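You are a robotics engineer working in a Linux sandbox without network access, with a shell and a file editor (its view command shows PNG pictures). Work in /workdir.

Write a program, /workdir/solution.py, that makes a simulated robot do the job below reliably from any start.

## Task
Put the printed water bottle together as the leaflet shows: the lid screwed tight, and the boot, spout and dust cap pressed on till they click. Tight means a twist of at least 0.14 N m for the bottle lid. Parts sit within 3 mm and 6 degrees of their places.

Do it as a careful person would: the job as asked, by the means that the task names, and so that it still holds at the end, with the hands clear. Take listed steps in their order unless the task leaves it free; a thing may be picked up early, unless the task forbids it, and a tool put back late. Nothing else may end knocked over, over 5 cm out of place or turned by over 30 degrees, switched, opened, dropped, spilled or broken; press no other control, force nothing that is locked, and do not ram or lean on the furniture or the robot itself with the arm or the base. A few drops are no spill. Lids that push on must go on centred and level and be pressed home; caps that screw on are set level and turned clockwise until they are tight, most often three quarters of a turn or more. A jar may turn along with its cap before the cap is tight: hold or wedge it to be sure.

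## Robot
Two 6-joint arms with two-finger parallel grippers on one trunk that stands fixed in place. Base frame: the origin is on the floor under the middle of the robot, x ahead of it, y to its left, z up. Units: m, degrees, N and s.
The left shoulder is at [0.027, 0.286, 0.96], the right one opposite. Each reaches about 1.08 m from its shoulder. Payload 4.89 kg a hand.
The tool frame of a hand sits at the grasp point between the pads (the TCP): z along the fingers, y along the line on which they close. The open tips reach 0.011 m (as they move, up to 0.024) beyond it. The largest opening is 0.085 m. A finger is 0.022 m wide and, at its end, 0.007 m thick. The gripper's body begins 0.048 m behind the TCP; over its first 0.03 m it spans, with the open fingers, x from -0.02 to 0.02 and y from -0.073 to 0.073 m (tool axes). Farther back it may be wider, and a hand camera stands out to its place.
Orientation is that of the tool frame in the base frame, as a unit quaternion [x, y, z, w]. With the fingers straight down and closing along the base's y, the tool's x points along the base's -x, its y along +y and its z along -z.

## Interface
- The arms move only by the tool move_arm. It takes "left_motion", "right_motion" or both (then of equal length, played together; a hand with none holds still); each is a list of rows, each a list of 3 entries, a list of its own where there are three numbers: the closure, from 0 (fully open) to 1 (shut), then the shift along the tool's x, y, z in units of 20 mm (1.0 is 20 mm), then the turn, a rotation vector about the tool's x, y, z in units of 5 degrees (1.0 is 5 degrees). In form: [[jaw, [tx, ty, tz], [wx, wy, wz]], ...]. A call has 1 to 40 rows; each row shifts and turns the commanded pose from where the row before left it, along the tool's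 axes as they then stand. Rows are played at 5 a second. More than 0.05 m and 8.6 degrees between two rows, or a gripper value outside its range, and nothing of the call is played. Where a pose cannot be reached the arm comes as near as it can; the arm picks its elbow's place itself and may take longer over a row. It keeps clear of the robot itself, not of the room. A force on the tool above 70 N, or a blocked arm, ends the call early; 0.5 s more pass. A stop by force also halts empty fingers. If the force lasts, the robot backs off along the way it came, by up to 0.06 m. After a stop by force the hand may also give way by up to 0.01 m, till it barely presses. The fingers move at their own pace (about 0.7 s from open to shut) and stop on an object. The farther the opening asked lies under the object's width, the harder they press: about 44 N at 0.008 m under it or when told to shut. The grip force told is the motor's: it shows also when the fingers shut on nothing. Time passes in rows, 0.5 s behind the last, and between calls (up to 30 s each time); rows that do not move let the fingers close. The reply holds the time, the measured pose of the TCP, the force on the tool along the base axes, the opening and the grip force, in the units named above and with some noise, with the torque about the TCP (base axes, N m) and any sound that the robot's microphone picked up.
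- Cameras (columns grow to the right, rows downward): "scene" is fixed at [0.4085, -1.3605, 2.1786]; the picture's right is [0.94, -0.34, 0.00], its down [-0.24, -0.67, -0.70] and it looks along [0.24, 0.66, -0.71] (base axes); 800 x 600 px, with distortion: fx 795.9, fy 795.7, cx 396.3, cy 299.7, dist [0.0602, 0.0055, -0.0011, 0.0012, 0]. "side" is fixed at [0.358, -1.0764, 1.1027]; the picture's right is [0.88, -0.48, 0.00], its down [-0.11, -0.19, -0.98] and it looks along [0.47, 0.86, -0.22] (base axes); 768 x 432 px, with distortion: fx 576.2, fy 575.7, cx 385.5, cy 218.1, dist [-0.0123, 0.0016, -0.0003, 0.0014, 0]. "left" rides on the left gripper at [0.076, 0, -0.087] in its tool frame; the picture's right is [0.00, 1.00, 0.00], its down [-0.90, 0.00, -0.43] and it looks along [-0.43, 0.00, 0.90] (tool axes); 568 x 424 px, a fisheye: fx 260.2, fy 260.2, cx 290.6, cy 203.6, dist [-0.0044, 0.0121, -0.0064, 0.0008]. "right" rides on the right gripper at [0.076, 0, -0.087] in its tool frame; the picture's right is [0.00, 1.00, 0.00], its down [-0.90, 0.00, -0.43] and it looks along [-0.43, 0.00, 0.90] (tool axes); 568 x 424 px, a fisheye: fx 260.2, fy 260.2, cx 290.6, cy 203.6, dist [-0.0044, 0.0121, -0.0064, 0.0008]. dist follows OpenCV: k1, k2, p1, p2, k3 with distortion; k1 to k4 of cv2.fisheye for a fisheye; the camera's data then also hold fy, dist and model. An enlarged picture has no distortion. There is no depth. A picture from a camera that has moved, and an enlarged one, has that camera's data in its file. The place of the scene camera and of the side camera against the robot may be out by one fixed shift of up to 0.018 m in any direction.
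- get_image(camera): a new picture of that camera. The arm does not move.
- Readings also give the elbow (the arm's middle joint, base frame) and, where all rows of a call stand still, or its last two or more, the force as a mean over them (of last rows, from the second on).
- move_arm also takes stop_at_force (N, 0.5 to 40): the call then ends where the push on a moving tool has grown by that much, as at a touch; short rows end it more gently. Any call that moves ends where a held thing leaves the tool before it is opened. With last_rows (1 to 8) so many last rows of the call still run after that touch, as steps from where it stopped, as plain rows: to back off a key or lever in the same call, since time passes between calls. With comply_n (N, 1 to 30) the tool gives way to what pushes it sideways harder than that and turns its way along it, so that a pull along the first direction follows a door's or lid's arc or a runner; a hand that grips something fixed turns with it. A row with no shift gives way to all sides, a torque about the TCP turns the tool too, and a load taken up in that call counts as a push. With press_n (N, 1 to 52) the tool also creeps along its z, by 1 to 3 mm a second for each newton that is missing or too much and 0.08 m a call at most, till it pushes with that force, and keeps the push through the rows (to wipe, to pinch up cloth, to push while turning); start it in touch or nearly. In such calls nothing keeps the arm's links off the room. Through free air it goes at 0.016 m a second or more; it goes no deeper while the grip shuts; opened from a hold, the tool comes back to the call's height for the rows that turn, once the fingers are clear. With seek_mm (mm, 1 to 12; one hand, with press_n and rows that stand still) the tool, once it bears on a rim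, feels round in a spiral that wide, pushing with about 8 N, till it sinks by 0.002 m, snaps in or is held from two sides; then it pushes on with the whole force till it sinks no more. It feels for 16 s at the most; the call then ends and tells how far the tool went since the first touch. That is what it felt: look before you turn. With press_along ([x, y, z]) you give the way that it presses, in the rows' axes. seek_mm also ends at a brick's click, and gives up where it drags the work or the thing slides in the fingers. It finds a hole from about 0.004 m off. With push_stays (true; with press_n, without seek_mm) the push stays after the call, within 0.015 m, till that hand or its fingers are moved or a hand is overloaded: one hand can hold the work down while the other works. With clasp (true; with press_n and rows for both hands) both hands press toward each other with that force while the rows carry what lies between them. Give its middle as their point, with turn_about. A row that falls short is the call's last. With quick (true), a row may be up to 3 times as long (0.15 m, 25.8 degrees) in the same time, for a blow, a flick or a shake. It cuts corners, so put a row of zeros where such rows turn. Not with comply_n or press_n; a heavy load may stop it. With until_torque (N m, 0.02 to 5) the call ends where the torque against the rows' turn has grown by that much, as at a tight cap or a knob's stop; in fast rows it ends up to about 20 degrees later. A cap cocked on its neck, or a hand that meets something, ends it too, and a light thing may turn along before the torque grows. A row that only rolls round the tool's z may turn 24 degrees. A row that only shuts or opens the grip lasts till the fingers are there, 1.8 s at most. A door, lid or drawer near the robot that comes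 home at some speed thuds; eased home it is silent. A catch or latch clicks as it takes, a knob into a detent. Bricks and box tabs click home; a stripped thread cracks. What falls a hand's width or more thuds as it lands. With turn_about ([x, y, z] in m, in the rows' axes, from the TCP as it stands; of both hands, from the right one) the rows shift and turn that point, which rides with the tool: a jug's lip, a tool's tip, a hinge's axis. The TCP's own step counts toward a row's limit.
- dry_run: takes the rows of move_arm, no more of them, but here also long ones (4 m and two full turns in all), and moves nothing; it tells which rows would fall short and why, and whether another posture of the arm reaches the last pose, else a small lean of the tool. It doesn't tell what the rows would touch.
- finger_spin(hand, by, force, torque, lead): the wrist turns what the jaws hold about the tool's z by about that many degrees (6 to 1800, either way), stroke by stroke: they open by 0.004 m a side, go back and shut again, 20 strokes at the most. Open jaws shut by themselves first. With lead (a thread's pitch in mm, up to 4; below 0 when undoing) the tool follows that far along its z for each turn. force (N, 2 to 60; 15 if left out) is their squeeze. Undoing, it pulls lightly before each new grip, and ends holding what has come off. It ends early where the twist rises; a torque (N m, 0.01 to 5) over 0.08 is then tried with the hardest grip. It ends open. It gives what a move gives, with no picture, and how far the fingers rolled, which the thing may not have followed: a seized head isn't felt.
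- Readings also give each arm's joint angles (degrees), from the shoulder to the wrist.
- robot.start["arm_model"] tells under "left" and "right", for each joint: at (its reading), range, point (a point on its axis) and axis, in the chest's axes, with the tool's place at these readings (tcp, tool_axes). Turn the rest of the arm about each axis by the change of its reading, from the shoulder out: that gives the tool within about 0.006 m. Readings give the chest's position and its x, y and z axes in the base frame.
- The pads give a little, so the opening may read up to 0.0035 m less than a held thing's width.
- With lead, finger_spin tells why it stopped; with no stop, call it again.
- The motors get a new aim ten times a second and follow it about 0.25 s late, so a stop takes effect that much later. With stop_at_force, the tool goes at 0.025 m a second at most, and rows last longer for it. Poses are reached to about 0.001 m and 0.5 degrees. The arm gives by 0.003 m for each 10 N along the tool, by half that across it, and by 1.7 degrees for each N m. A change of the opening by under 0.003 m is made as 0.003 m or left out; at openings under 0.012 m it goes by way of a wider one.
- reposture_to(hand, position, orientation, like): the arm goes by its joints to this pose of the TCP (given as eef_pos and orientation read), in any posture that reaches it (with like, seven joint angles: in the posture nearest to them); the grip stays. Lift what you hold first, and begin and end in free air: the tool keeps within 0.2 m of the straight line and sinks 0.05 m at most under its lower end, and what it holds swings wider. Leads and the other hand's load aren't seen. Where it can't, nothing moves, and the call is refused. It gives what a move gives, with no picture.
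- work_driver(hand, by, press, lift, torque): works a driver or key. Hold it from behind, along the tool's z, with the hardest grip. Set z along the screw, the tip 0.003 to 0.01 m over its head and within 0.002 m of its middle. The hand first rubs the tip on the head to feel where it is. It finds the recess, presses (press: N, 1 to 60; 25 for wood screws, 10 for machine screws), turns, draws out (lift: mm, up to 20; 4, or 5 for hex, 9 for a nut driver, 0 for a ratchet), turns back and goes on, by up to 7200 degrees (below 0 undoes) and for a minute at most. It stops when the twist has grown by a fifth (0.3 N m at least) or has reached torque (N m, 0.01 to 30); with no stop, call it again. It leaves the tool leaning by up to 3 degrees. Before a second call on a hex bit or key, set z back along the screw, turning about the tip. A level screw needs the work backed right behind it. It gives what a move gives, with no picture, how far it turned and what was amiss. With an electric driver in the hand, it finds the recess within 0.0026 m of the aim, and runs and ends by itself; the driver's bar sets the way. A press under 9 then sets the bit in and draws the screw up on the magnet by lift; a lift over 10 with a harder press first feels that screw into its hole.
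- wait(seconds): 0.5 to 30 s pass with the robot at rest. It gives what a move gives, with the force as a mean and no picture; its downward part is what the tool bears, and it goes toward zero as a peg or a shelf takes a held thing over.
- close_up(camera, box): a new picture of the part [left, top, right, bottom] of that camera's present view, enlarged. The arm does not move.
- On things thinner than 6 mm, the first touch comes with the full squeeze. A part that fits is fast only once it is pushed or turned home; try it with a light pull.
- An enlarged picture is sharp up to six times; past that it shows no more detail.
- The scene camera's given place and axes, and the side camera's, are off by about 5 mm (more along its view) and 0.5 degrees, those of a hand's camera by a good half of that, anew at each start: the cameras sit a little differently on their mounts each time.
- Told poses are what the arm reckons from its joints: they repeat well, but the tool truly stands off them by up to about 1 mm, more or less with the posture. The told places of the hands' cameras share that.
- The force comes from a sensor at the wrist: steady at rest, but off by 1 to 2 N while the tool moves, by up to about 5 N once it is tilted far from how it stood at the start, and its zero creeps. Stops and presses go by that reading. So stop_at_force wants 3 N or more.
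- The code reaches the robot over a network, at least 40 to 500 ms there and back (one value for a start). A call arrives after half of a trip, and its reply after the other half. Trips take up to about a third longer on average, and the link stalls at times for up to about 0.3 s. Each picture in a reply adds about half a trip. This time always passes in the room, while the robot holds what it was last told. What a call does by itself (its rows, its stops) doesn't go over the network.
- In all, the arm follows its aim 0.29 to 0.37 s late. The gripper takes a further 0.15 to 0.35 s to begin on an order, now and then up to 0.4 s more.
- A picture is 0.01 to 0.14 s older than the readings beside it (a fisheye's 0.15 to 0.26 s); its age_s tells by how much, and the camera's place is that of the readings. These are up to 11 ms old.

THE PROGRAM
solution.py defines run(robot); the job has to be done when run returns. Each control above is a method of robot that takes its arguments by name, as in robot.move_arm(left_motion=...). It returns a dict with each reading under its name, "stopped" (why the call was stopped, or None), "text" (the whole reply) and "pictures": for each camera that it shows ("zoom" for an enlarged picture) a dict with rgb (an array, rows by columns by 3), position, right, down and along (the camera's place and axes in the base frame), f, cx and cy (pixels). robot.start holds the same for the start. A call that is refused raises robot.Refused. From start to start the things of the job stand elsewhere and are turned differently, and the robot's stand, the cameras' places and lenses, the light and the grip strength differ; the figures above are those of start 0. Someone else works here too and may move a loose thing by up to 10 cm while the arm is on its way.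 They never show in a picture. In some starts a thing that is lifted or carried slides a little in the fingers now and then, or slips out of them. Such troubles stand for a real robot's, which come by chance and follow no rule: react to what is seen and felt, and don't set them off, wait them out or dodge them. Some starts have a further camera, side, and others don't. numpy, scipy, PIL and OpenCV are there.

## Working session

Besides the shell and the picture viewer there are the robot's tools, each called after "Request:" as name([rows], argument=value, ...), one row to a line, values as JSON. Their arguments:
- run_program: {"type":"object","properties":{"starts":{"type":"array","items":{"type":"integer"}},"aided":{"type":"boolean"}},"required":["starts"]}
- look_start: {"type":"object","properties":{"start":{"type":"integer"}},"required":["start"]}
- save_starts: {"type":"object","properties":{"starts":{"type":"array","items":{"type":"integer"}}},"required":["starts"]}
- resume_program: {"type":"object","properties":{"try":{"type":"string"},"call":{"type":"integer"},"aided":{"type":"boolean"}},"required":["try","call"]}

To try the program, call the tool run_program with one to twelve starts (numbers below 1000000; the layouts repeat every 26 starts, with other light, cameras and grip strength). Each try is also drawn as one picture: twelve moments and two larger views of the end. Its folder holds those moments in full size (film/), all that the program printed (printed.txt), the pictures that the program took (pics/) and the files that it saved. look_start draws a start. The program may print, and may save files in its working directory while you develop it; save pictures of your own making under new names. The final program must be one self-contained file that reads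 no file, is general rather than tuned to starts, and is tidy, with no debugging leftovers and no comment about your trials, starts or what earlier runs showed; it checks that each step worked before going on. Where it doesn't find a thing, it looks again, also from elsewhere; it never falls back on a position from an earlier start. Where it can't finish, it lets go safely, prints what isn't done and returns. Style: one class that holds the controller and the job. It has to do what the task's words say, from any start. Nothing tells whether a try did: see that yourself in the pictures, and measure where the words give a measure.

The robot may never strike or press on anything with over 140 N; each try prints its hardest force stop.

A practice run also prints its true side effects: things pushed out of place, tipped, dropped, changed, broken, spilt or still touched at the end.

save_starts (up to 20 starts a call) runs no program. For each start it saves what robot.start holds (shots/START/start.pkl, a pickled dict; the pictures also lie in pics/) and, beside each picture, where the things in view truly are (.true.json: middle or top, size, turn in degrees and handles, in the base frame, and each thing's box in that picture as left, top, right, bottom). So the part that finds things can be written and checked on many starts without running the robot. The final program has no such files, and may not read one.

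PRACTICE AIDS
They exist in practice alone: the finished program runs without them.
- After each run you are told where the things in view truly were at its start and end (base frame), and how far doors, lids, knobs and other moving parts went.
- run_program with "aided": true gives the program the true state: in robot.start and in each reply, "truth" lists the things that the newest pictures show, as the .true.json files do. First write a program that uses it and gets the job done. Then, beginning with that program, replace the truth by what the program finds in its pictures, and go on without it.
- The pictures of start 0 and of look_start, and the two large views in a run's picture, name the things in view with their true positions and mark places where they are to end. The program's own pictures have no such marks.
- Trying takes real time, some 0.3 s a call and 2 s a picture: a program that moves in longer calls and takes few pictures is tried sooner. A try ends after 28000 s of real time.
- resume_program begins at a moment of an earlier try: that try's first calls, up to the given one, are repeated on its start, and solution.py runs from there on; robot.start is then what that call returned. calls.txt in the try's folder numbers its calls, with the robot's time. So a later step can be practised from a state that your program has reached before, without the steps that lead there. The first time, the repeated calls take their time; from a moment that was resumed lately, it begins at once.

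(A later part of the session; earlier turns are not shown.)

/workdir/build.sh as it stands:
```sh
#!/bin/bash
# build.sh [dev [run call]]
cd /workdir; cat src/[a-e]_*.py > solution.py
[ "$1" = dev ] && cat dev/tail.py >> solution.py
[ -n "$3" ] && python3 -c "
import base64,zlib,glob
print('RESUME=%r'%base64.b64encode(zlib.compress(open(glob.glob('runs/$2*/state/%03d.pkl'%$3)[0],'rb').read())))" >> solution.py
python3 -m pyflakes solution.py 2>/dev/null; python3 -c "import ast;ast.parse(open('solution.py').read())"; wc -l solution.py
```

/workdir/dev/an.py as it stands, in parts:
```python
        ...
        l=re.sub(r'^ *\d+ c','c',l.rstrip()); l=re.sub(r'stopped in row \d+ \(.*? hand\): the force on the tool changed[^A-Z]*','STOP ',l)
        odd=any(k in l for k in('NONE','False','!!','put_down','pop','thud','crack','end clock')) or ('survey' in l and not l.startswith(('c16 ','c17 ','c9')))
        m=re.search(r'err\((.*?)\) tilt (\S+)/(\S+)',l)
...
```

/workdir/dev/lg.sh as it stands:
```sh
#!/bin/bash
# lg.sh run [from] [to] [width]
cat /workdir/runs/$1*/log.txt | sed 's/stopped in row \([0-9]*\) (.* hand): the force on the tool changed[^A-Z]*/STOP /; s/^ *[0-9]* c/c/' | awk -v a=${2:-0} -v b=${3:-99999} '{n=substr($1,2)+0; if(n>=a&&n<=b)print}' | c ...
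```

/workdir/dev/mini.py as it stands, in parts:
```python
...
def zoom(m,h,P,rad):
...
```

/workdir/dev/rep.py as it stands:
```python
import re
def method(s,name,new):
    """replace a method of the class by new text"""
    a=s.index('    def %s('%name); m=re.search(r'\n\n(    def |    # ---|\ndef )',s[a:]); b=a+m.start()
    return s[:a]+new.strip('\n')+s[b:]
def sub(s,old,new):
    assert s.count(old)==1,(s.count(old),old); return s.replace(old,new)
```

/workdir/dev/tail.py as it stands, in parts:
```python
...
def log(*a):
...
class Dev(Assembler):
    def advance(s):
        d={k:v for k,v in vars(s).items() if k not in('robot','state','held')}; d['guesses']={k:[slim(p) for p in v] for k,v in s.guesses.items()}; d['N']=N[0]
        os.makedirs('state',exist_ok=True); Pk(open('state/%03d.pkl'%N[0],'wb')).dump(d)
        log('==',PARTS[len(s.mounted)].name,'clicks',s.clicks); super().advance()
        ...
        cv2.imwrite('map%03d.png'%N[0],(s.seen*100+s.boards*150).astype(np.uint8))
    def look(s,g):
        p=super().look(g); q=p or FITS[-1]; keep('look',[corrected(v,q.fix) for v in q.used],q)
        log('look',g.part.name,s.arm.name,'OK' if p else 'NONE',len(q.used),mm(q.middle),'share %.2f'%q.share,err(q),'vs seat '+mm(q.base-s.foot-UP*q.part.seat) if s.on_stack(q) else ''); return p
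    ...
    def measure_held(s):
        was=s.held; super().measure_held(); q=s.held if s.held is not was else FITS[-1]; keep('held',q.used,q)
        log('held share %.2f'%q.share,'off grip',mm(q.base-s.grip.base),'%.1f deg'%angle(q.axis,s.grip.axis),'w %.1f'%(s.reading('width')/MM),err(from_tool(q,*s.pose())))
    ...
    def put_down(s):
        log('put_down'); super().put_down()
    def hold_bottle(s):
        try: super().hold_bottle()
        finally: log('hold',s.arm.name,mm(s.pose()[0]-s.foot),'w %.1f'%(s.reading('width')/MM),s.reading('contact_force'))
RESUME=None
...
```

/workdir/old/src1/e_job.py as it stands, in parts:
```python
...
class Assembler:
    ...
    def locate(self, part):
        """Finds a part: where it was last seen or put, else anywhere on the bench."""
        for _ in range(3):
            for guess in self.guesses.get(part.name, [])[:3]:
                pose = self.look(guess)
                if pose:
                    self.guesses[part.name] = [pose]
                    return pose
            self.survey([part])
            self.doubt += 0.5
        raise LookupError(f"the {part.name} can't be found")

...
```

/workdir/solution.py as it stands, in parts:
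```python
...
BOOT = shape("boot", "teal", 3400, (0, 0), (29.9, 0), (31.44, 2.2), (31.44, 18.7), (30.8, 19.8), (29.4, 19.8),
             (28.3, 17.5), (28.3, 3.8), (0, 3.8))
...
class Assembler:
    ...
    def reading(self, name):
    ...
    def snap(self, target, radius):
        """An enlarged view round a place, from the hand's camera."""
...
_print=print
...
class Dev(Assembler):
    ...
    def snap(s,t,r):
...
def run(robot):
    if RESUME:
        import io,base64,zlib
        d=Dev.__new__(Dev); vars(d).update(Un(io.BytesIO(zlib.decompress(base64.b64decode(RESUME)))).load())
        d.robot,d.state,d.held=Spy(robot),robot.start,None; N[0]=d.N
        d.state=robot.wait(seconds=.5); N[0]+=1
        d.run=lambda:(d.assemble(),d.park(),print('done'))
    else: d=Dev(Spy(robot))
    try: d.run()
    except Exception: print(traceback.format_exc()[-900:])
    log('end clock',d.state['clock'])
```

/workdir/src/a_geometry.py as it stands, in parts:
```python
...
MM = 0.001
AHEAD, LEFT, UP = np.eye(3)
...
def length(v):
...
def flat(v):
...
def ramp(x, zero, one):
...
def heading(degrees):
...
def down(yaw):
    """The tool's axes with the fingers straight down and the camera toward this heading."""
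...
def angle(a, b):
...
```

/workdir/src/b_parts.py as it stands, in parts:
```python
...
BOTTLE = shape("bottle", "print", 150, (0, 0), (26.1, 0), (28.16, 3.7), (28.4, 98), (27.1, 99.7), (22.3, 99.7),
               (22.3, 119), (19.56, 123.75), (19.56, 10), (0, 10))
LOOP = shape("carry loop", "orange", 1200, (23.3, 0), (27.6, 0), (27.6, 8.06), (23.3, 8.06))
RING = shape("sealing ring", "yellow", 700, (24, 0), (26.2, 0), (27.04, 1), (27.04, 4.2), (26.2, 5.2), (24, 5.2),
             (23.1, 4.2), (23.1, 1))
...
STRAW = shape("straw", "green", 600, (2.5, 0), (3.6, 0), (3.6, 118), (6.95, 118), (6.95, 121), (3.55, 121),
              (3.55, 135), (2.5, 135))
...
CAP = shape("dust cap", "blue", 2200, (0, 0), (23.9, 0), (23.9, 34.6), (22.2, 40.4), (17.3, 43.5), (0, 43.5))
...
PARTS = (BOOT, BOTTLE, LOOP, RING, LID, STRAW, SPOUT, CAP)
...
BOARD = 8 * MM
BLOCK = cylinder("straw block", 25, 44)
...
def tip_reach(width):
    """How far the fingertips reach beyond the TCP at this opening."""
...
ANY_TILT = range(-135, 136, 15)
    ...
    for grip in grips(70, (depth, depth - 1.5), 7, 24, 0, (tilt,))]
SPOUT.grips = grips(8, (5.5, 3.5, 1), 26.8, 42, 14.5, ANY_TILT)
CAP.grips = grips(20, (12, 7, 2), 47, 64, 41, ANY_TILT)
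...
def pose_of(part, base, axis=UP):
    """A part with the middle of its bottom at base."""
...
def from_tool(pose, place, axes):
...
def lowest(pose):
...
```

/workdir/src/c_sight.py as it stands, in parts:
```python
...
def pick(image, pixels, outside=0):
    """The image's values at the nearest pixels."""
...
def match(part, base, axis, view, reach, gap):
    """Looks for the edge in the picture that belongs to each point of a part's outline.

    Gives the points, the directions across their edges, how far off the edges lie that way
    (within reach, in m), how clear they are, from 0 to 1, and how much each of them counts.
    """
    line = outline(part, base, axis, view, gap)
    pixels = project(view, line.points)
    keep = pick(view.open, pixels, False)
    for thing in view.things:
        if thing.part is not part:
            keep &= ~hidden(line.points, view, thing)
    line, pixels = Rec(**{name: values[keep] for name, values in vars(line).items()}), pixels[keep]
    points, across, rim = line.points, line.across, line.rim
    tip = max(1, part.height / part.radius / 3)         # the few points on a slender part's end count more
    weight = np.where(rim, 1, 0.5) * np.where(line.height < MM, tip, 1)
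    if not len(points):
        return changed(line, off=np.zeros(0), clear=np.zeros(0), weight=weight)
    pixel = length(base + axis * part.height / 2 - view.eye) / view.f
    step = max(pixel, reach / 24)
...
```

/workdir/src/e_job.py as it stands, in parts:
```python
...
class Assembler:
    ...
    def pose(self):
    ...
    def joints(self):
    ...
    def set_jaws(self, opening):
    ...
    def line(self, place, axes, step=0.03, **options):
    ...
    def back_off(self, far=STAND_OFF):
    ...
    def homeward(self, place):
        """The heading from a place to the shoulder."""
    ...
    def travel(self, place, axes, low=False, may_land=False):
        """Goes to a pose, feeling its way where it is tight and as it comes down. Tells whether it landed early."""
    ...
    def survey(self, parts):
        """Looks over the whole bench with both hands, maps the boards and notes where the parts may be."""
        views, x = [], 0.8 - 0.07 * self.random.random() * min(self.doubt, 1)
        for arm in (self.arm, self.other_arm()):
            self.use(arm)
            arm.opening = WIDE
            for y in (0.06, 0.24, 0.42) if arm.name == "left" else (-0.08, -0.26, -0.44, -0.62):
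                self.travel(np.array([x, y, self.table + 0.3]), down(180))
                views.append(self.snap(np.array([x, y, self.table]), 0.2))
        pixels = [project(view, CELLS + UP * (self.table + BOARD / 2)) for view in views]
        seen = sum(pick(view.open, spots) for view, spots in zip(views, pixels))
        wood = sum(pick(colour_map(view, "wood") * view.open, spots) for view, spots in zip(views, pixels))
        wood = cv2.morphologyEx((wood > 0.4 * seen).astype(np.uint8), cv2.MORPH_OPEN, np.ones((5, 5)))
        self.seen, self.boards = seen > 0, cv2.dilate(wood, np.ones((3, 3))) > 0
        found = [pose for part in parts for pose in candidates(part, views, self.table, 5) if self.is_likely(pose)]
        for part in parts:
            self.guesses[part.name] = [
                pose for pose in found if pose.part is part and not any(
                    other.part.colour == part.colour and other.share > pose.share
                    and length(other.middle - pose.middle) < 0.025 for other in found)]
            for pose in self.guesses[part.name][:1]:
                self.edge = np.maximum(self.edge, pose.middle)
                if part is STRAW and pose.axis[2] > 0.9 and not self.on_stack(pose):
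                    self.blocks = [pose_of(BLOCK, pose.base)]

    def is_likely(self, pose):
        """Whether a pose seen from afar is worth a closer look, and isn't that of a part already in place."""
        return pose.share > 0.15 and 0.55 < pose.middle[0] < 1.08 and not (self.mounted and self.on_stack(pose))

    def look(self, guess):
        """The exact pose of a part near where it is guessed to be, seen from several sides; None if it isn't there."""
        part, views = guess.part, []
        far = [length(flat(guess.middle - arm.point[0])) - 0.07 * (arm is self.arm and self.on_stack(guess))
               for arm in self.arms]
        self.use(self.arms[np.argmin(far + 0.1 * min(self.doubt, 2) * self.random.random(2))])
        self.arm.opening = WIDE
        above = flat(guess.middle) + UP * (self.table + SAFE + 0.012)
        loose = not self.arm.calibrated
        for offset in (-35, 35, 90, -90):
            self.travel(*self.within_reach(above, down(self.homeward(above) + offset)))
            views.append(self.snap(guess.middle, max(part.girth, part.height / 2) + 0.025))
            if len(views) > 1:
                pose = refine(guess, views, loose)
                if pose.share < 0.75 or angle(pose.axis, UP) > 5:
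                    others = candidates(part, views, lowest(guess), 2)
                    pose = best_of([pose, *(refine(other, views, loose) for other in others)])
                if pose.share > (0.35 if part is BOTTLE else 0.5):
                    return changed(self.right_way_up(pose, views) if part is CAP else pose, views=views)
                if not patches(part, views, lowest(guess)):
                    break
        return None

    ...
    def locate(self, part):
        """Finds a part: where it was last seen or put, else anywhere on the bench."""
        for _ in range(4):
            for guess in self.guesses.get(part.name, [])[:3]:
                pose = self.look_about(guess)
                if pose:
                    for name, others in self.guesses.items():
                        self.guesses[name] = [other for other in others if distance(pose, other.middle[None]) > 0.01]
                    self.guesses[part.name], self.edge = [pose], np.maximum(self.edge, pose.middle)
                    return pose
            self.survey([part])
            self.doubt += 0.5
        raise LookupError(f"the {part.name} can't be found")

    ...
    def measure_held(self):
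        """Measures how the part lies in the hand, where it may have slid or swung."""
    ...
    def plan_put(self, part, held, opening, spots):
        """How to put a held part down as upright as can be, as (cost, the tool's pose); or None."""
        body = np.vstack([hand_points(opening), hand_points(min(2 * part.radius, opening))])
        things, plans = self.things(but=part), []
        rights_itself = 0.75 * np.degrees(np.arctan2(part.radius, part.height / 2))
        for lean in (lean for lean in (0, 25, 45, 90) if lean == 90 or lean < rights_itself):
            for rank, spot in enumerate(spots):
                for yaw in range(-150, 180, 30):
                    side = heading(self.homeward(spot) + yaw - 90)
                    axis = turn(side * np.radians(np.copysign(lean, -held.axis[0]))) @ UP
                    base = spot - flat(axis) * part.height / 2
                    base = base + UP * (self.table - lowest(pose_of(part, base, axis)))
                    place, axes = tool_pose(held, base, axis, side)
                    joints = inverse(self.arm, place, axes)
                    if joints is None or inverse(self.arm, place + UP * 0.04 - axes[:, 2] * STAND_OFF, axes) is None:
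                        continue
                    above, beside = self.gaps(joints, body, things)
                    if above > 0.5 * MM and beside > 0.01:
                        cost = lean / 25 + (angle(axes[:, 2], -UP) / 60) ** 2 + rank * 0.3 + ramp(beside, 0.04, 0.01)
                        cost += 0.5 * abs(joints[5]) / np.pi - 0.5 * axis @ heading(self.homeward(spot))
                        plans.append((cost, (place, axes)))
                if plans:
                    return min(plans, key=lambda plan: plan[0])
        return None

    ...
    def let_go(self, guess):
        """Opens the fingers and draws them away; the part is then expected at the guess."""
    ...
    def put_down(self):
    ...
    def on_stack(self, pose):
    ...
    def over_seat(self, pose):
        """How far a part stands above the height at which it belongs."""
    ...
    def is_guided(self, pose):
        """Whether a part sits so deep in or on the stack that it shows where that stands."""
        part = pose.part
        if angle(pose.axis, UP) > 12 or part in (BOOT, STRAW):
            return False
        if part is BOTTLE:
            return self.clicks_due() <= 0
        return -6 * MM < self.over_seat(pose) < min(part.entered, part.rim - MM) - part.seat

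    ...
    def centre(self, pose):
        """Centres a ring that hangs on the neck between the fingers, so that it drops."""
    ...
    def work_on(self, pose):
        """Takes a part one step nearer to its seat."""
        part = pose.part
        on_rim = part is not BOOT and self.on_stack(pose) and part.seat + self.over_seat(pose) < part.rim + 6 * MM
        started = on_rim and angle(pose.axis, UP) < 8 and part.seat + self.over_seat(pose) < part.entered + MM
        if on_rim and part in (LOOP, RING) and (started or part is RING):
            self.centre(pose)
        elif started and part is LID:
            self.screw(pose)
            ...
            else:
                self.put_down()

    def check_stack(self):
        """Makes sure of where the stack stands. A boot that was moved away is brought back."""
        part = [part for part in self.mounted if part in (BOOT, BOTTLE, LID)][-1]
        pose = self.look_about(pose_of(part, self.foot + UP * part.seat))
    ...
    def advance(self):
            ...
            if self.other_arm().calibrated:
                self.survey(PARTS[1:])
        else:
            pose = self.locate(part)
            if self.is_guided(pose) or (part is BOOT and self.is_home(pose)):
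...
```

View /workdir/m1.png

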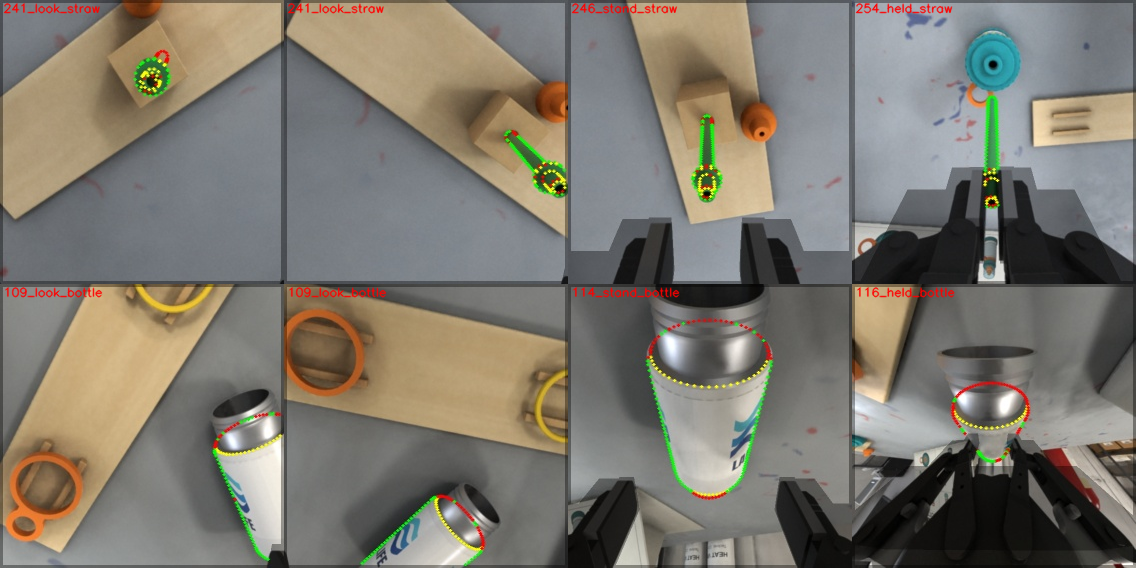

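```bash
cd /workdir; dev/lg.sh 036_start9 326 376 130 | grep -v "==\|held"; dev/lg.sh 036_start9 404 505 130 | grep -v "==\|STOP\|look lid"; ls runs/036_start9/state runs/036_start33/state | tr '\n' ' '
```

```text
c327 look straw right OK 2 (748.4 1.0 833.5) share 0.72 err(4.4 -1.0 -0.5) tilt 5.2/0 vs seat (10.6 -0.3 0.3)
c331 look spout right OK 2 (880.6 -515.6 750.5) share 0.97 err(0.6 -0.6 -1.5) tilt 110.9/110 
c331 grip tilt -60 rank 0 tool 51 q6 54 gaps (2.2 118.3)
c336 stand-off share 0.92 err(-0.7 0.9 -1.3) tilt 110.8/110 w 17.1
c337 put_down
c340    .  (733.8 -375.0 770.9) F [1.5, 0.5, 0.1] w 16.8 STOP 
c346 look spout right OK 2 (765.3 -377.0 750.9) share 0.98 err(0.3 -0.0 -1.1) tilt 110.9/110 
c346 grip tilt -90 rank 0 tool 21 q6 -10 gaps (6.0 23.8)
c351 stand-off share 0.94 err(-0.0 -0.3 -1.0) tilt 110.9/110 w 17.1
c352 put_down
c355    .  (727.3 -243.9 770.1) F [0.0, 0.4, 0.4] w 17.1 STOP 
c361 look spout right OK 2 (720.1 -242.1 753.4) share 0.97 err(0.1 -0.1 0.4) tilt 90.2/90 
c361 grip tilt 45 rank 0 tool 45 q6 18 gaps (2.8 68.0)
c366 stand-off share 0.91 err(-0.2 -0.0 0.2) tilt 90.0/90 w 16.8
c367 put_down
c370    .  (737.8 -171.8 769.1) F [-0.3, 0.8, 0.6] w 16.8 STOP 
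c376 look spout right OK 2 (735.1 -171.2 754.4) share 0.97 err(0.1 -0.2 -0.6) tilt 0.6/0 
c376 grip tilt 0 rank 0 tool 0 q6 -5 gaps (2.8 41.5)
c405 look spout right OK 2 (744.4 0.8 892.9) share 0.96 err(0.4 -0.2 -0.1) tilt 0.1/0 vs seat (0.3 0.2 0.3)
c409 look dust cap right OK 2 (823.3 -288.6 766.8) share 0.84 err(0.3 -0.6 -0.2) tilt 13.2/13 
c409 grip tilt 0 rank 0 tool 13 q6 0 gaps (11.3 164.8)
c414 stand-off share 0.84 err(-0.2 -0.5 -0.1) tilt 13.1/13 w 46.8
c416    .  (826.0 -112.8 910.5) F [0.4, 0.5, 0.0] w 41.7 stopped in row 7 (right hand): the held thing left the tool; the commande
c416 !! the dust cap slipped out of the fingers; trying again
c424 look dust cap right NONE 2 (810.0 -108.9 753.8) share 0.03 err(-227.0 24.1 -7.2) tilt 12.2/0 
c430 look dust cap left NONE 2 (702.1 87.1 770.7) share 0.00 err(-334.9 220.1 9.7) tilt 147.5/0 
c435 look dust cap right OK 2 (1035.7 -132.6 763.0) share 0.74 err(-1.3 0.4 2.0) tilt 0.9/0 
c435 grip tilt -30 rank 0 tool 30 q6 -6 gaps (8.4 81.7)
c440 stand-off share 0.72 err(-1.9 -0.0 0.5) tilt 0.2/0 w 46.8
c441 put_down
c442 held share 0.76 off grip (-3.8 0.1 4.6) 3.5 deg w 46.8 err(2.1 0.2 -0.6) tilt 3.5/0
c451 look dust cap right OK 2 (758.3 -170.8 761.3) share 0.58 err(0.3 0.2 0.3) tilt 0.8/0 
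c451 grip tilt 0 rank 0 tool 0 q6 -6 gaps (11.1 42.0)
c454 stand-off share 0.00 err(-68.7 -38.8 0.3) tilt 0.0/0 w 64.1
c454 !! the dust cap has been moved; trying again
c462 look dust cap right NONE 2 (759.3 -171.9 760.0) share 0.00 err(-67.7 -39.9 -1.0) tilt 3.7/0 
c467 look dust cap right NONE 2 (746.7 -21.6 773.2) share 0.13 err(-80.3 110.4 12.2) tilt 61.0/0 
c471 look dust cap right OK 2 (827.1 -132.3 760.9) share 0.63 err(0.1 -0.3 -0.1) tilt 0.8/0 
c471 grip tilt 0 rank 0 tool 0 q6 11 gaps (10.6 31.5)
c476 stand-off share 0.59 err(1.0 0.7 -0.9) tilt 0.2/0 w 46.5
c477    .  (826.8 -132.4 802.0) F [0.5, 0.3, 1.0] w 40.0 stopped in row 4 (right hand): the held thing left the tool; the commande
c477 !! the dust cap slipped out of the fingers; trying again
c485 look dust cap right OK 2 (827.2 -132.7 761.2) share 0.63 err(0.2 0.3 0.2) tilt 0.9/0 
c485 grip tilt 0 rank 0 tool 0 q6 -4 gaps (10.9 26.3)
c490 stand-off share 0.60 err(-0.0 0.1 -0.6) tilt 0.2/0 w 46.8
c497 held share 0.69 off grip (-0.4 -0.6 0.5) 2.7 deg w 46.5 err(-0.6 -0.7 0.1) tilt 2.8/0
c498 aim share 0.93 moved (0.1 -0.3 0.0) err(0.6 -0.5 -0.8) tilt 0.0/0
c504 lower True (-0.2 0.7 137.6)
c505    . 14 (745.5 1.7 902.6) F [-0.6, -0.6, 12.5] w 48.7  snap
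runs/036_start33/state: 000.pkl 026.pkl 041.pkl 045.pkl 061.pkl 093.pkl 124.pkl 128.pkl 151.pkl 155.pkl 178.pkl 193.pkl 208.pkl 223.pkl 238.pkl 253.pkl 268.pkl 283.pkl 298.pkl 313.pkl 317.pkl 341.pkl 361.pkl 366.pkl 393.pkl 397.pkl 426.pkl 430.pkl 455.pkl  runs/036_start9/state: 000.pkl 026.pkl 041.pkl 045.pkl 061.pkl 093.pkl 110.pkl 136.pkl 140.pkl 166.pkl 170.pkl 185.pkl 200.pkl 226.pkl 230.pkl 247.pkl 272.pkl 292.pkl 296.pkl 323.pkl 327.pkl 342.pkl 357.pkl 372.pkl 401.pkl 405.pkl 420.pkl 447.pkl 458.pkl 481.pkl 508.pkl 
```

```bash
cd /workdir; python3 - <<'E'
exec(open('dev/rep.py').read())
s=open('src/b_parts.py').read()
s=sub(s,"26.8, 42, 14.5, ANY_TILT)","26.8, 42, 13, ANY_TILT)")
open('src/b_parts.py','w').write(s)
s=open('src/c_sight.py').read()
s=sub(s,'''    keep = pick(view.open, pixels, False)
''','''    keep = pick(view.open, pixels, False)
    if part is STRAW and axis[2] > 0.9:                 # a straw that stands is stuck in something
        keep &= line.height > BLOCK.height
''')
open('src/c_sight.py','w').write(s)
s=open('src/e_job.py').read()
s=sub(s,'''            for pose in self.guesses[part.name][:1]:
                self.edge = np.maximum(self.edge, pose.middle)
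                if part is STRAW and pose.axis[2] > 0.9 and not self.on_stack(pose):
                    self.blocks = [pose_of(BLOCK, pose.base)]
''','''            for pose in self.guesses[part.name][:1]:
                self.note_surroundings(pose)

    def note_surroundings(self, pose):
        """Notes what a part's place tells of the things round it."""
        self.edge = np.maximum(self.edge, pose.middle)
        if pose.part is STRAW and pose.axis[2] > 0.9 and not self.on_stack(pose):
            self.blocks = [pose_of(BLOCK, flat(pose.middle) + UP * (self.table + BOARD))]
''')
s=sub(s,'''                    self.guesses[part.name], self.edge = [pose], np.maximum(self.edge, pose.middle)
''','''                    self.guesses[part.name] = [pose]
                    self.note_surroundings(pose)
''')
s=sub(s,"    def look(self, guess):","    def look(self, guess, again=True):")
s=sub(s,'''                if pose.share > (0.35 if part is BOTTLE else 0.5):
''','''                if pose.share > (0.38 if part in (BOTTLE, CAP) else 0.5):
                    if again and length(pose.middle - guess.middle) > 0.018:
                        return self.look(pose, again=False)
''')
s=sub(s,'''                self.survey(PARTS[1:])
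''','''                self.survey(PARTS[1:])
                self.locate(STRAW)              # it stands tall among the other parts
''')
s=sub(s,"for lean in (0, 25, 45, 90) if","for lean in (0, 12, 25, 45, 90) if")
s=sub(s,'''                    if above > 0.5 * MM and beside > 0.01:
                        cost = lean / 25 + (angle(axes[:, 2], -UP) / 60) ** 2 + rank * 0.3 + ramp(beside, 0.04, 0.01)
                        cost += 0.5 * abs(joints[5]) / np.pi - 0.5 * axis @ heading(self.homeward(spot))
                        plans.append((cost, (place, axes)))
''','''                    drop = max(0, 0.5 * MM - above)
                    if drop < 6 * MM and beside > 0.01:
                        cost = lean / 15 + drop / (5 * MM) + (angle(axes[:, 2], -UP) / 60) ** 2 + rank * 0.3
                        cost += ramp(beside, 0.04, 0.01) + 0.5 * abs(joints[5]) / np.pi
                        plans.append((cost - 0.5 * axis @ heading(self.homeward(spot)), (place + UP * drop, axes)))
''')
s=method(s,'centre','''
    def ease_down(self, pose):
        """Frees a ring that hangs askew on the neck: centres it, and pushes it down with both fingertips."""
        part, home = pose.part, self.homeward(self.foot)
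        axes = down(home + (np.degrees(np.arctan2(*pose.axis[1::-1])) - home) % 180 - 90)
        above = self.foot + UP * (part.rim + 0.012 + tip_reach(0.05))
        self.arm.opening = 0.075
        self.travel(above, axes)
        if part is RING:
            level = max(lowest(pose), self.table + part.seat + 2 * MM)
            self.line(flat(above) + UP * (level + tip_reach(0.055)), axes, step=0.004, stop_at_force=4)
            self.set_jaws(2 * part.radius + MM)
            self.set_jaws(0.075)
            self.line(above, axes, rest=1)
        self.set_jaws(0.049)
        self.line(self.foot + UP * (part.seat + part.height + tip_reach(0.049)), axes, step=0.002, stop_at_force=8)
        self.back_off()
''')
s=sub(s,'''        started = on_rim and angle(pose.axis, UP) < 8 and part.seat + self.over_seat(pose) < part.entered + MM
        if on_rim and part in (LOOP, RING) and (started or part is RING):
            self.centre(pose)
''','''        entered = on_rim and part.seat + self.over_seat(pose) < part.entered + MM
        started = entered and angle(pose.axis, UP) < 8
        if (on_rim and part is RING) or (entered and part is LOOP):
            self.ease_down(pose)
''')
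open('src/e_job.py','w').write(s)
s=open('dev/tail.py').read()
s=sub(s,"def look(s,g):\n        p=super().look(g); q=p","def look(s,g,again=True):\n        if not again: log('recentre')\n        p=super().look(g,again)\n        if not again: return p\n        q=p")
s=sub(s,"was=s.held; super().measure_held(); q=","was=s.held; n=N[0]; super().measure_held()\n        if n==N[0]: return\n        q=")
s=sub(s,"        log('put_down'); super().put_down()","        log('put_down'); super().put_down()\n    def let_go(s,g):\n        if not s.on_stack(g): q=from_tool(s.held,*s.pose()); log('let go lean %.0f drop %.1f'%(angle(q.axis,UP),(lowest(q)-s.table)/MM))\n        super().let_go(g)")
open('dev/tail.py','w').write(s)
E
sed -i "s/'put_down','pop'/'recentre','let go','pop'/" dev/an.py; ./build.sh dev 036_start9 327
```

```text
1436 solution.py
```

Request:
resume_program(try="036_start9", call=327, aided=true)

```text
start 9: the program ran to its end; ended at 717 s after 1 calls; force stops 0; side effects: none; picture: runs/037_start9/film.png
truly, at the start (base frame, m): bottle boot middle [0.878, -0.035, 0.75], turned 16.0 degrees; carry loop middle [0.876, 0.158, 0.76], turned -92.0 degrees; sealing ring middle [0.884, 0.348, 0.758], turned -92.0 degrees; drinking straw middle [0.878, -0.326, 0.815], turned -90.0 degrees; printed bottle middle [0.841, 0.259, 0.776], turned -152.0 degrees; bottle lid middle [0.906, -0.223, 0.76], turned -172.0 degrees; drinking spout middle [0.88, -0.515, 0.752], turned 42.0 degrees; dust cap middle [0.823, -0.288, 0.767], turned 179.0 degrees; lid parts board middle [0.878, -0.35, 0.764], turned -90.0 degrees; small yellow t-shirt middle [0.747, 0.558, 0.775], its own corners (two of the hem, then the upper outer ends) [[0.669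, 0.551, 0.745], [0.741, 0.561, 0.745], [0.798, 0.457, 0.745], [0.693, 0.633, 0.745]], the middle of its top edge [0.832, 0.533, 0.749], 21% lying open; bottle parts board middle [0.88, 0.246, 0.748], turned -92.0 degrees
truly, at the end (base frame, m): bottle boot middle [0.744, 0.001, 0.75], turned 22.0 degrees; carry loop middle [0.755, -0.005, 0.848], turned -29.0 degrees; sealing ring middle [0.743, 0.001, 0.855], turned 26.0 degrees; drinking straw middle [0.744, 0.002, 0.834], turned -44.0 degrees; printed bottle middle [0.744, 0.001, 0.806], turned -29.0 degrees; bottle lid middle [0.744, 0.001, 0.871], turned 121.0 degrees; drinking spout middle [0.88, -0.515, 0.752], turned 42.0 degrees; dust cap middle [0.823, -0.288, 0.767], turned 179.0 degrees; bottle parts board middle [0.88, 0.246, 0.748], turned -92.0 degrees; small yellow t-shirt middle [0.747, 0.558, 0.775], its own corners (two of the hem, then the upper outer ends) [[0.669, 0.551, 0.745], [0.741, 0.561, 0.745], [0.798, 0.457, 0.745], [0.693, 0.633, 0.745]], the middle of its top edge [0.832, 0.533, 0.749], 21% lying open; lid parts board middle [0.878, -0.351, 0.764], turned -90.0 degrees; water bottle leaflet middle [1.174, -0.038, 0.873], turned -72.0 degrees
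Traceback (most recent call last):
  File "solution.py", line 1433, in run
    try: d.run()
         ~~~~~^^
  File "solution.py", line 1431, in <lambda>
    d.run=lambda:(d.assemble(),d.park(),print('done'))
                  ~~~~~~~~~~^^
  File "solution.py", line 1293, in assemble
    self.advance()
    ~~~~~~~~~~~~^^
  File "solution.py", line 1376, in advance
    os.makedirs('state',exist_ok=True); Pk(open('state/%03d.pkl'%N[0],'wb')).dump(d)
                                        ~~~~~~~~~~~~~~~~~~~~~~~~~~~~~~~~~~~~~~~~~^^^
AttributeError: Can't get local object 'run.<locals>.<lambda>'
```

```bash
cd /workdir; sed -i "s/if k not in('robot','state','held')/if k not in('robot','state','held','run')/" dev/tail.py; ./build.sh dev 036_start9 327
```

```text
1436 solution.py
```

Request:
resume_program(try="036_start9", call=327, aided=true)

```text
start 9: the program ran to its end; ended at 891 s after 90 calls; force stops 0; side effects: none; picture: runs/038_start9/film.png
truly, at the start (base frame, m): bottle boot middle [0.878, -0.035, 0.75], turned 16.0 degrees; carry loop middle [0.876, 0.158, 0.76], turned -92.0 degrees; sealing ring middle [0.884, 0.348, 0.758], turned -92.0 degrees; drinking straw middle [0.878, -0.326, 0.815], turned -90.0 degrees; printed bottle middle [0.841, 0.259, 0.776], turned -152.0 degrees; bottle lid middle [0.906, -0.223, 0.76], turned -172.0 degrees; drinking spout middle [0.88, -0.515, 0.752], turned 42.0 degrees; dust cap middle [0.823, -0.288, 0.767], turned 179.0 degrees; lid parts board middle [0.878, -0.35, 0.764], turned -90.0 degrees; small yellow t-shirt middle [0.747, 0.558, 0.775], its own corners (two of the hem, then the upper outer ends) [[0.669, 0.551, 0.745], [0.741, 0.561, 0.745], [0.798, 0.457, 0.745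], [0.693, 0.633, 0.745]], the middle of its top edge [0.832, 0.533, 0.749], 21% lying open; bottle parts board middle [0.88, 0.246, 0.748], turned -92.0 degrees
truly, at the end (base frame, m): bottle boot middle [0.745, 0.001, 0.75], turned 23.0 degrees; carry loop middle [0.756, -0.005, 0.848], turned -28.0 degrees; sealing ring middle [0.744, 0.001, 0.855], turned 27.0 degrees; drinking straw middle [0.745, 0.001, 0.834], turned -42.0 degrees; printed bottle middle [0.745, 0.001, 0.806], turned -28.0 degrees; bottle lid middle [0.745, 0.001, 0.871], turned 122.0 degrees; drinking spout middle [0.745, 0.001, 0.893], turned 98.0 degrees; dust cap middle [0.745, 0.001, 0.895], turned -118.0 degrees; small yellow t-shirt middle [0.747, 0.558, 0.775], its own corners (two of the hem, then the upper outer ends) [[0.669, 0.551, 0.745], [0.741, 0.561, 0.745], [0.798, 0.457, 0.745], [0.693, 0.633, 0.745]], the middle of its top edge [0.832, 0.533, 0.749], 21% lying open
done
```

```bash
cd /workdir; dev/lg.sh 038 0 9999 130 | grep -v "==\|STOP" | head -30; ./build.sh dev 036_start33 178
```

```text
c332 look spout right OK 2 (880.3 -515.5 751.3) share 0.97 err(0.3 -0.5 -0.7) tilt 110.9/110 
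c332 grip tilt -60 rank 0 tool 51 q6 54 gaps (2.9 118.6)
c337 stand-off share 0.91 err(0.2 0.8 -0.6) tilt 110.8/110 w 16.5
c338 put_down
c341 let go lean 25 drop -1.0
c347 look spout right OK 2 (741.8 -374.5 754.9) share 0.97 err(-0.2 -0.5 -0.1) tilt 0.5/0 
c347 grip tilt 0 rank 0 tool 0 q6 -7 gaps (3.3 37.7)
c352 stand-off share 0.93 err(0.7 -0.5 -1.0) tilt 0.1/0 w 27.7
c359 held share 0.90 off grip (0.2 0.2 0.2) 0.9 deg w 26.9 err(-0.1 1.2 -1.1) tilt 1.0/0
c360 aim share 0.94 moved (-0.0 -0.1 0.0) err(-0.1 -0.4 -0.3) tilt 0.0/0
c372 lower True (0.7 1.7 143.0)
c373    . 14 (745.0 2.4 909.4) F [0.6, -1.0, 14.3] w 26.3  
c374    . 26 (745.6 2.5 906.8) F [-0.6, -0.1, 26.0] w 26.3  
c375    . 38 (745.0 1.9 901.2) F [-6.2, -2.4, 36.6] w 26.0  
c376    . 50 (745.3 2.2 901.2) F [-4.8, -4.4, 48.5] w 26.0  
c377    . 2 (745.0 2.3 901.3) F [2.3, -0.2, 3.1] w 26.0  snap
c383 look spout right OK 2 (744.5 1.5 892.9) share 0.94 err(-0.5 -0.5 -0.1) tilt 0.1/0 vs seat (0.5 0.9 0.3)
c387 look dust cap right OK 2 (823.5 -288.5 766.5) share 0.88 err(0.5 -0.5 -0.5) tilt 13.4/13 
c387 grip tilt 0 rank 0 tool 13 q6 2 gaps (11.1 164.7)
c392 stand-off share 0.85 err(0.2 -0.3 -0.2) tilt 13.3/14 w 46.8
c399 held share 0.67 off grip (-0.5 -0.3 1.2) 0.0 deg w 46.8 err(0.8 0.6 -1.0) tilt 0.3/0
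c400 aim share 0.93 moved (0.2 -0.1 0.0) err(-0.3 -0.7 -0.6) tilt 0.0/0
c406 lower True (-0.3 -0.2 135.7)
c407    . 14 (744.6 1.3 902.3) F [1.3, 1.9, 12.1] w 48.7  snap
c408    . 2 (744.0 0.6 902.6) F [1.9, 1.3, 3.1] w 48.7  
c416 look dust cap right OK 2 (744.6 1.3 894.9) share 0.87 err(-0.4 0.3 -0.1) tilt 0.3/0 vs seat (-0.2 -0.1 0.1)
c417 !! done
c417 end clock 891.0
1436 solution.py
```

Request:
resume_program(try="036_start33", call=178, aided=true)

```text
start 33: the program ran to its end; ended at 838 s after 180 calls; force stops 0; side effects: none; picture: runs/039_start33/film.png
truly, at the start (base frame, m): bottle boot middle [0.873, -0.143, 0.75], turned -11.0 degrees; carry loop middle [0.887, 0.069, 0.76], turned -86.0 degrees; sealing ring middle [0.873, 0.258, 0.758], turned -86.0 degrees; drinking straw middle [0.876, -0.447, 0.815], turned -94.0 degrees; printed bottle middle [0.879, 0.171, 0.81], turned -86.0 degrees; bottle lid middle [0.831, -0.346, 0.759], turned 65.0 degrees; drinking spout middle [0.899, -0.399, 0.763], turned -59.0 degrees; dust cap middle [0.833, -0.509, 0.769], turned 50.0 degrees; bottle parts board middle [0.88, 0.157, 0.748], turned -86.0 degrees; small yellow t-shirt middle [0.747, 0.458, 0.775], its own corners (two of the hem, then the upper outer ends) [[0.669, 0.451, 0.745], [0.741, 0.461, 0.745], [0.797, 0.357, 0.745], [0.693, 0.533, 0.745]], the middle of its top edge [0.832, 0.433, 0.749], 21% lying open
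truly, at the end (base frame, m): bottle boot middle [0.744, 0.001, 0.75], turned 5.0 degrees; carry loop middle [0.755, -0.006, 0.848], turned -30.0 degrees; sealing ring middle [0.744, 0.001, 0.855], turned -141.0 degrees; drinking straw middle [0.744, 0.001, 0.834], turned -19.0 degrees; printed bottle middle [0.744, 0.001, 0.806], turned -134.0 degrees; bottle lid middle [0.744, 0.001, 0.871], turned 111.0 degrees; drinking spout middle [0.744, 0.001, 0.893], turned -116.0 degrees; dust cap middle [0.744, 0.001, 0.895], turned 81.0 degrees; small yellow t-shirt middle [0.747, 0.458, 0.775], its own corners (two of the hem, then the upper outer ends) [[0.669, 0.451, 0.745], [0.741, 0.461, 0.745], [0.797, 0.357, 0.745], [0.693, 0.533, 0.745]], the middle of its top edge [0.832, 0.433, 0.749], 21% lying open
done
```

```bash
cd /workdir; dev/lg.sh 039 0 9999 130 | grep -v "==" | head -14; python3 dev/an.py 039
```

```text
c183 look sealing ring left OK 2 (747.5 -0.8 862.6) share 0.85 err(-1.5 0.2 -0.4) tilt 12.6/12 vs seat (-0.7 0.1 7.9)
c196 look sealing ring left OK 2 (747.8 -0.9 861.6) share 0.84 err(-1.2 0.1 -0.4) tilt 12.0/12 vs seat (-0.4 0.0 6.9)
c209 look sealing ring left OK 2 (747.1 -1.1 854.5) share 0.72 err(-0.9 -0.1 -0.5) tilt 0.6/0 vs seat (-0.6 0.1 -0.2)
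c214 look lid right OK 2 (830.7 -346.3 758.6) share 0.83 err(-0.3 -0.3 -0.4) tilt 10.2/11 
c214 grip tilt 0 rank 0 tool 10 q6 19 gaps (11.4 41.9)
c219 stand-off share 0.62 err(-0.1 0.2 -0.4) tilt 10.3/12 w 55.7
c227 held share 0.58 off grip (-1.3 0.4 0.7) 1.3 deg w 55.7 err(0.1 0.3 0.0) tilt 1.6/2
c228 aim share 0.90 moved (1.0 -0.3 0.0) err(0.2 0.7 -0.3) tilt 0.0/0
c233    .  (748.1 -2.0 890.1) F [0.7, -0.2, 0.4] w 55.7 STOP 
c234    .  (748.2 -1.9 890.0) F [1.0, 0.0, 0.4] w 55.7 STOP 
c234 lower True (0.1 0.3 125.0)
c240 look lid right OK 2 (748.3 -1.3 879.0) share 0.69 err(-0.7 -0.3 0.0) tilt 0.5/0 vs seat (0.1 -0.1 8.3)
c245 hold left (-9.5 5.8 85.9) w 54.4 [0.7 0.2 0. ]
c245 grip tilt 0 rank 2 tool 0 q6 7 gaps (138.1 10.4)
# 039_start33
c292 look straw right OK 2 (744.7 4.1 833.1) share 0.72 err(1.7 4.1 -0.9) tilt 4.5/0 vs seat (4.6 7.7 -0.3)
c358 !! done
c358 end clock 838.0
```

```bash
cd /workdir; python3 - <<'E'
exec(open('dev/rep.py').read())
s=open('src/e_job.py').read()
s=sub(s,'''        self.set_jaws(0.049)
        self.line(self.foot + UP * (part.seat + part.height + tip_reach(0.049)), axes''','''        self.set_jaws(0.047)
        self.line(self.foot + UP * (part.seat + part.height + tip_reach(0.047)), axes''')
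s=sub(s,"if angle(pose.axis, UP) > 12 or part in (BOOT, STRAW):","if angle(pose.axis, UP) > 8 or part in (BOOT, STRAW):")
s=sub(s,'''            else:
                self.put_down()

    def check''','''            else:
                self.put_down()
                self.doubt += 0.25

    def check''')
open('src/e_job.py','w').write(s)
E
./build.sh dev 036_start33 178; cat >> solution.py <<'E'
_adv=Dev.advance
def adv(s):
    if len(s.mounted)>3: raise SystemError('stop')
    _adv(s)
Dev.advance=adv
E
```

```text
1437 solution.py
```

Request:
resume_program(try="036_start33", call=178, aided=true)

```text
start 33: the program ran to its end; ended at 583 s after 118 calls; force stops 0; side effects: wb seal on the floor; picture: runs/040_start33/film.png
truly, at the start (base frame, m): bottle boot middle [0.873, -0.143, 0.75], turned -11.0 degrees; carry loop middle [0.887, 0.069, 0.76], turned -86.0 degrees; sealing ring middle [0.873, 0.258, 0.758], turned -86.0 degrees; drinking straw middle [0.876, -0.447, 0.815], turned -94.0 degrees; printed bottle middle [0.879, 0.171, 0.81], turned -86.0 degrees; bottle lid middle [0.831, -0.346, 0.759], turned 65.0 degrees; drinking spout middle [0.899, -0.399, 0.763], turned -59.0 degrees; dust cap middle [0.833, -0.509, 0.769], turned 50.0 degrees; bottle parts board middle [0.88, 0.157, 0.748], turned -86.0 degrees; small yellow t-shirt middle [0.747, 0.458, 0.775], its own corners (two of the hem, then the upper outer ends) [[0.669, 0.451, 0.745], [0.741, 0.461, 0.745], [0.797, 0.357, 0.745], [0.693, 0.533, 0.745]], the middle of its top edge [0.832, 0.433, 0.749], 21% lying open
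truly, at the end (base frame, m): bottle boot middle [0.678, -0.012, 0.771], turned -93.0 degrees; carry loop middle [0.565, -0.02, 0.753], turned 84.0 degrees; sealing ring middle [-0.673, 0.991, 0.002], turned 82.0 degrees; drinking straw middle [0.876, -0.447, 0.815], turned -94.0 degrees; printed bottle middle [0.622, -0.017, 0.769], turned -81.0 degrees; bottle lid middle [0.831, -0.346, 0.759], turned 65.0 degrees; drinking spout middle [0.899, -0.399, 0.763], turned -59.0 degrees; dust cap middle [0.833, -0.509, 0.769], turned 50.0 degrees; lid parts board middle [0.874, -0.471, 0.764], turned -94.0 degrees; small yellow t-shirt middle [0.747, 0.458, 0.775], its own corners (two of the hem, then the upper outer ends) [[0.669, 0.451, 0.745], [0.741, 0.461, 0.745], [0.797, 0.357, 0.745], [0.693, 0.533, 0.745]], the middle of its top edge [0.832, 0.433, 0.749], 21% lying open
Traceback (most recent call last):
  File "solution.py", line 1434, in run
    try: d.run()
         ~~~~~^^
  File "solution.py", line 1432, in <lambda>
    d.run=lambda:(d.assemble(),d.park(),print('done'))
                  ~~~~~~~~~~^^
  File "solution.py", line 1294, in assemble
    self.advance()
    ~~~~~~~~~~~~^^
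  File "solution.py", line 1441, in adv
    _adv(s)
    ~~~~^^^
  File "solution.py", line 1378, in advance
    log('==',PARTS[len(s.mounted)].name,'clicks',s.clicks); super().advance()
                                                            ~~~~~~~~~~~~~~~^^
  File "solution.py", line 1272, in advance
    pose = self.locate(part)
  File "solution.py", line 883, in locate
    raise LookupError(f"the {part.name} can't be found")
LookupError: the sealing ring can't be found
```

```bash
cd /workdir; dev/lg.sh 040 0 9999 130 | grep -v "==" | head -8
```

```text
c183 look sealing ring left OK 2 (747.4 -0.9 862.5) share 0.86 err(-1.6 0.1 -0.5) tilt 12.7/12 vs seat (-0.9 -0.0 7.8)
c193    .  (748.2 -0.4 948.0) F [-0.2, -0.4, -0.5] w 84.8  thud, thud
c195    .  (747.3 -1.4 947.2) F [-0.2, 0.0, -0.7] w 84.8  thud
c196 look sealing ring left NONE 2 (747.4 -0.9 862.5) share 0.00 err(1420.4 -991.9 860.5) tilt 0.0/0 vs seat (-0.3 0.2 7.8)
c212 survey ring 0.19;
c221 look sealing ring left NONE 4 (724.7 444.1 789.3) share 0.12 err(1397.7 -546.9 787.3) tilt 77.8/0 
c237 survey ring 0.20;
c246 look sealing ring left NONE 4 (724.6 444.4 788.6) share 0.12 err(1397.6 -546.6 786.6) tilt 77.9/0 
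```

```bash
cd /workdir; ./build.sh dev 036_start33 178; cat >> solution.py <<'E'
def ease(self, pose):
    part, home = pose.part, self.homeward(self.foot)
    axes = down(home + (np.degrees(np.arctan2(*pose.axis[1::-1])) - home) % 180 - 90)
    above = self.foot + UP * (part.rim + 0.012 + tip_reach(0.05))
    def say(t):
        self.snap(self.foot+UP*.12,.04); q=TRUTH['sealing ring']
        _print(t,'tip %.1f'%((self.pose()[0][2]-self.table-tip_reach(.047))/MM),'w',self.reading('width'),self.reading('grip_force'),self.reading('contact_force'),self.state['stopped'],q['centre'],q['tilt'])
    self.arm.opening = 0.075
    self.travel(above, axes); self.set_jaws(0.047); say('above')
    for z in (127,124,121,117.2):
        self.line(self.foot + UP * (z*MM + tip_reach(0.047)), axes, step=0.002, stop_at_force=8,rest=2); say(z)
    self.set_jaws(.075); say('open')
    self.back_off(); say('up')
    raise SystemExit
Dev.ease_down=ease
E
sed -i 's/    except Exception: print(traceback.format_exc()\[-900:\])/    except SystemExit: pass\n&/' solution.py
```

```text
1437 solution.py
```

Request:
resume_program(try="036_start33", call=178, aided=true)

```text
start 33: the program ran to its end; ended at 392 s after 21 calls; force stops 0; side effects: none; picture: runs/041_start33/film.png
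truly, at the start (base frame, m): bottle boot middle [0.873, -0.143, 0.75], turned -11.0 degrees; carry loop middle [0.887, 0.069, 0.76], turned -86.0 degrees; sealing ring middle [0.873, 0.258, 0.758], turned -86.0 degrees; drinking straw middle [0.876, -0.447, 0.815], turned -94.0 degrees; printed bottle middle [0.879, 0.171, 0.81], turned -86.0 degrees; bottle lid middle [0.831, -0.346, 0.759], turned 65.0 degrees; drinking spout middle [0.899, -0.399, 0.763], turned -59.0 degrees; dust cap middle [0.833, -0.509, 0.769], turned 50.0 degrees; bottle parts board middle [0.88, 0.157, 0.748], turned -86.0 degrees; small yellow t-shirt middle [0.747, 0.458, 0.775], its own corners (two of the hem, then the upper outer ends) [[0.669, 0.451, 0.745], [0.741, 0.461, 0.745], [0.797, 0.357, 0.745], [0.693, 0.533, 0.745]], the middle of its top edge [0.832, 0.433, 0.749], 21% lying open
truly, at the end (base frame, m): bottle boot middle [0.748, -0.001, 0.75], turned 5.0 degrees; carry loop middle [0.758, -0.008, 0.848], turned -31.0 degrees; sealing ring middle [0.749, -0.001, 0.855], turned -143.0 degrees; drinking straw middle [0.876, -0.447, 0.815], turned -94.0 degrees; printed bottle middle [0.748, -0.001, 0.806], turned -135.0 degrees; bottle lid middle [0.831, -0.346, 0.759], turned 65.0 degrees; drinking spout middle [0.899, -0.399, 0.763], turned -59.0 degrees; dust cap middle [0.833, -0.509, 0.769], turned 50.0 degrees; bottle parts board middle [0.88, 0.157, 0.748], turned -86.0 degrees
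above tip 139.7 w 0.0472 0.2 [0.2 0.3 0.1] None [0.749, -0.001, 0.863] 12
127 tip 126.9 w 0.0472 0.0 [-0.6  0.1 -0.1] None [0.749, -0.001, 0.862] 12
124 tip 124.5 w 0.0477 1.2 [-0.8 -0.5  0.3] None [0.75, 0.0, 0.864] 5
121 tip 120.5 w 0.0477 1.4 [-1.2  0.4  1. ] None [0.749, -0.001, 0.86] 4
117.2 tip 117.1 w 0.0477 1.0 [-0.6  0.2  0.4] None [0.75, 0.0, 0.857] 3
open tip 117.1 w 0.0755 0.1 [-0.4  0.4  0. ] None [0.749, -0.001, 0.855] 0
up tip 171.9 w 0.0755 0.1 [-0.7  0.3 -1. ] None [0.749, -0.001, 0.855] 0
```

```bash
cd /workdir; python3 -c "
from PIL import Image
import glob
fs=sorted(glob.glob('/workdir/runs/041*/pics/*zoom.png'))[-7:]
c=Image.new('RGB',(1120,560))
for i,f in enumerate(fs):
    a=Image.open(f); a.thumbnail((280,280)); c.paste(a,(i%4*280,i//4*280))
c.save('/workdir/m1.png')"
```

```text
(no output)
```

View /workdir/m1.png

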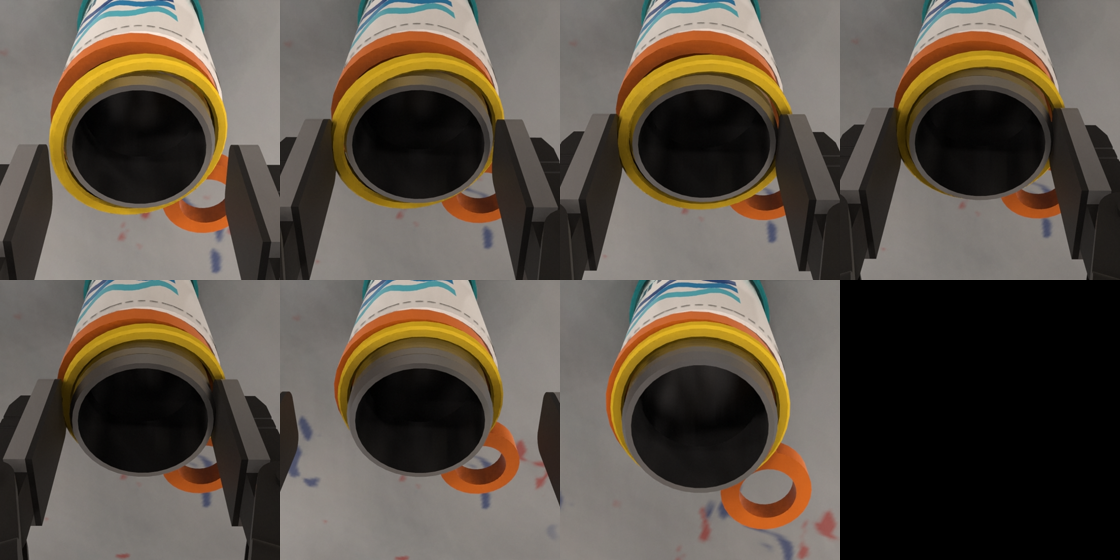

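```bash
cd /workdir; python3 - <<'E'
exec(open('dev/rep.py').read())
s=open('src/e_job.py').read()
s=sub(s,'''axes, step=0.002, stop_at_force=8)
        self.back_off()
''','''axes, step=0.002, stop_at_force=8)
        self.set_jaws(0.075)
        self.back_off()
''')
open('src/e_job.py','w').write(s)
E
./build.sh dev
```

```text
1437 solution.py
```

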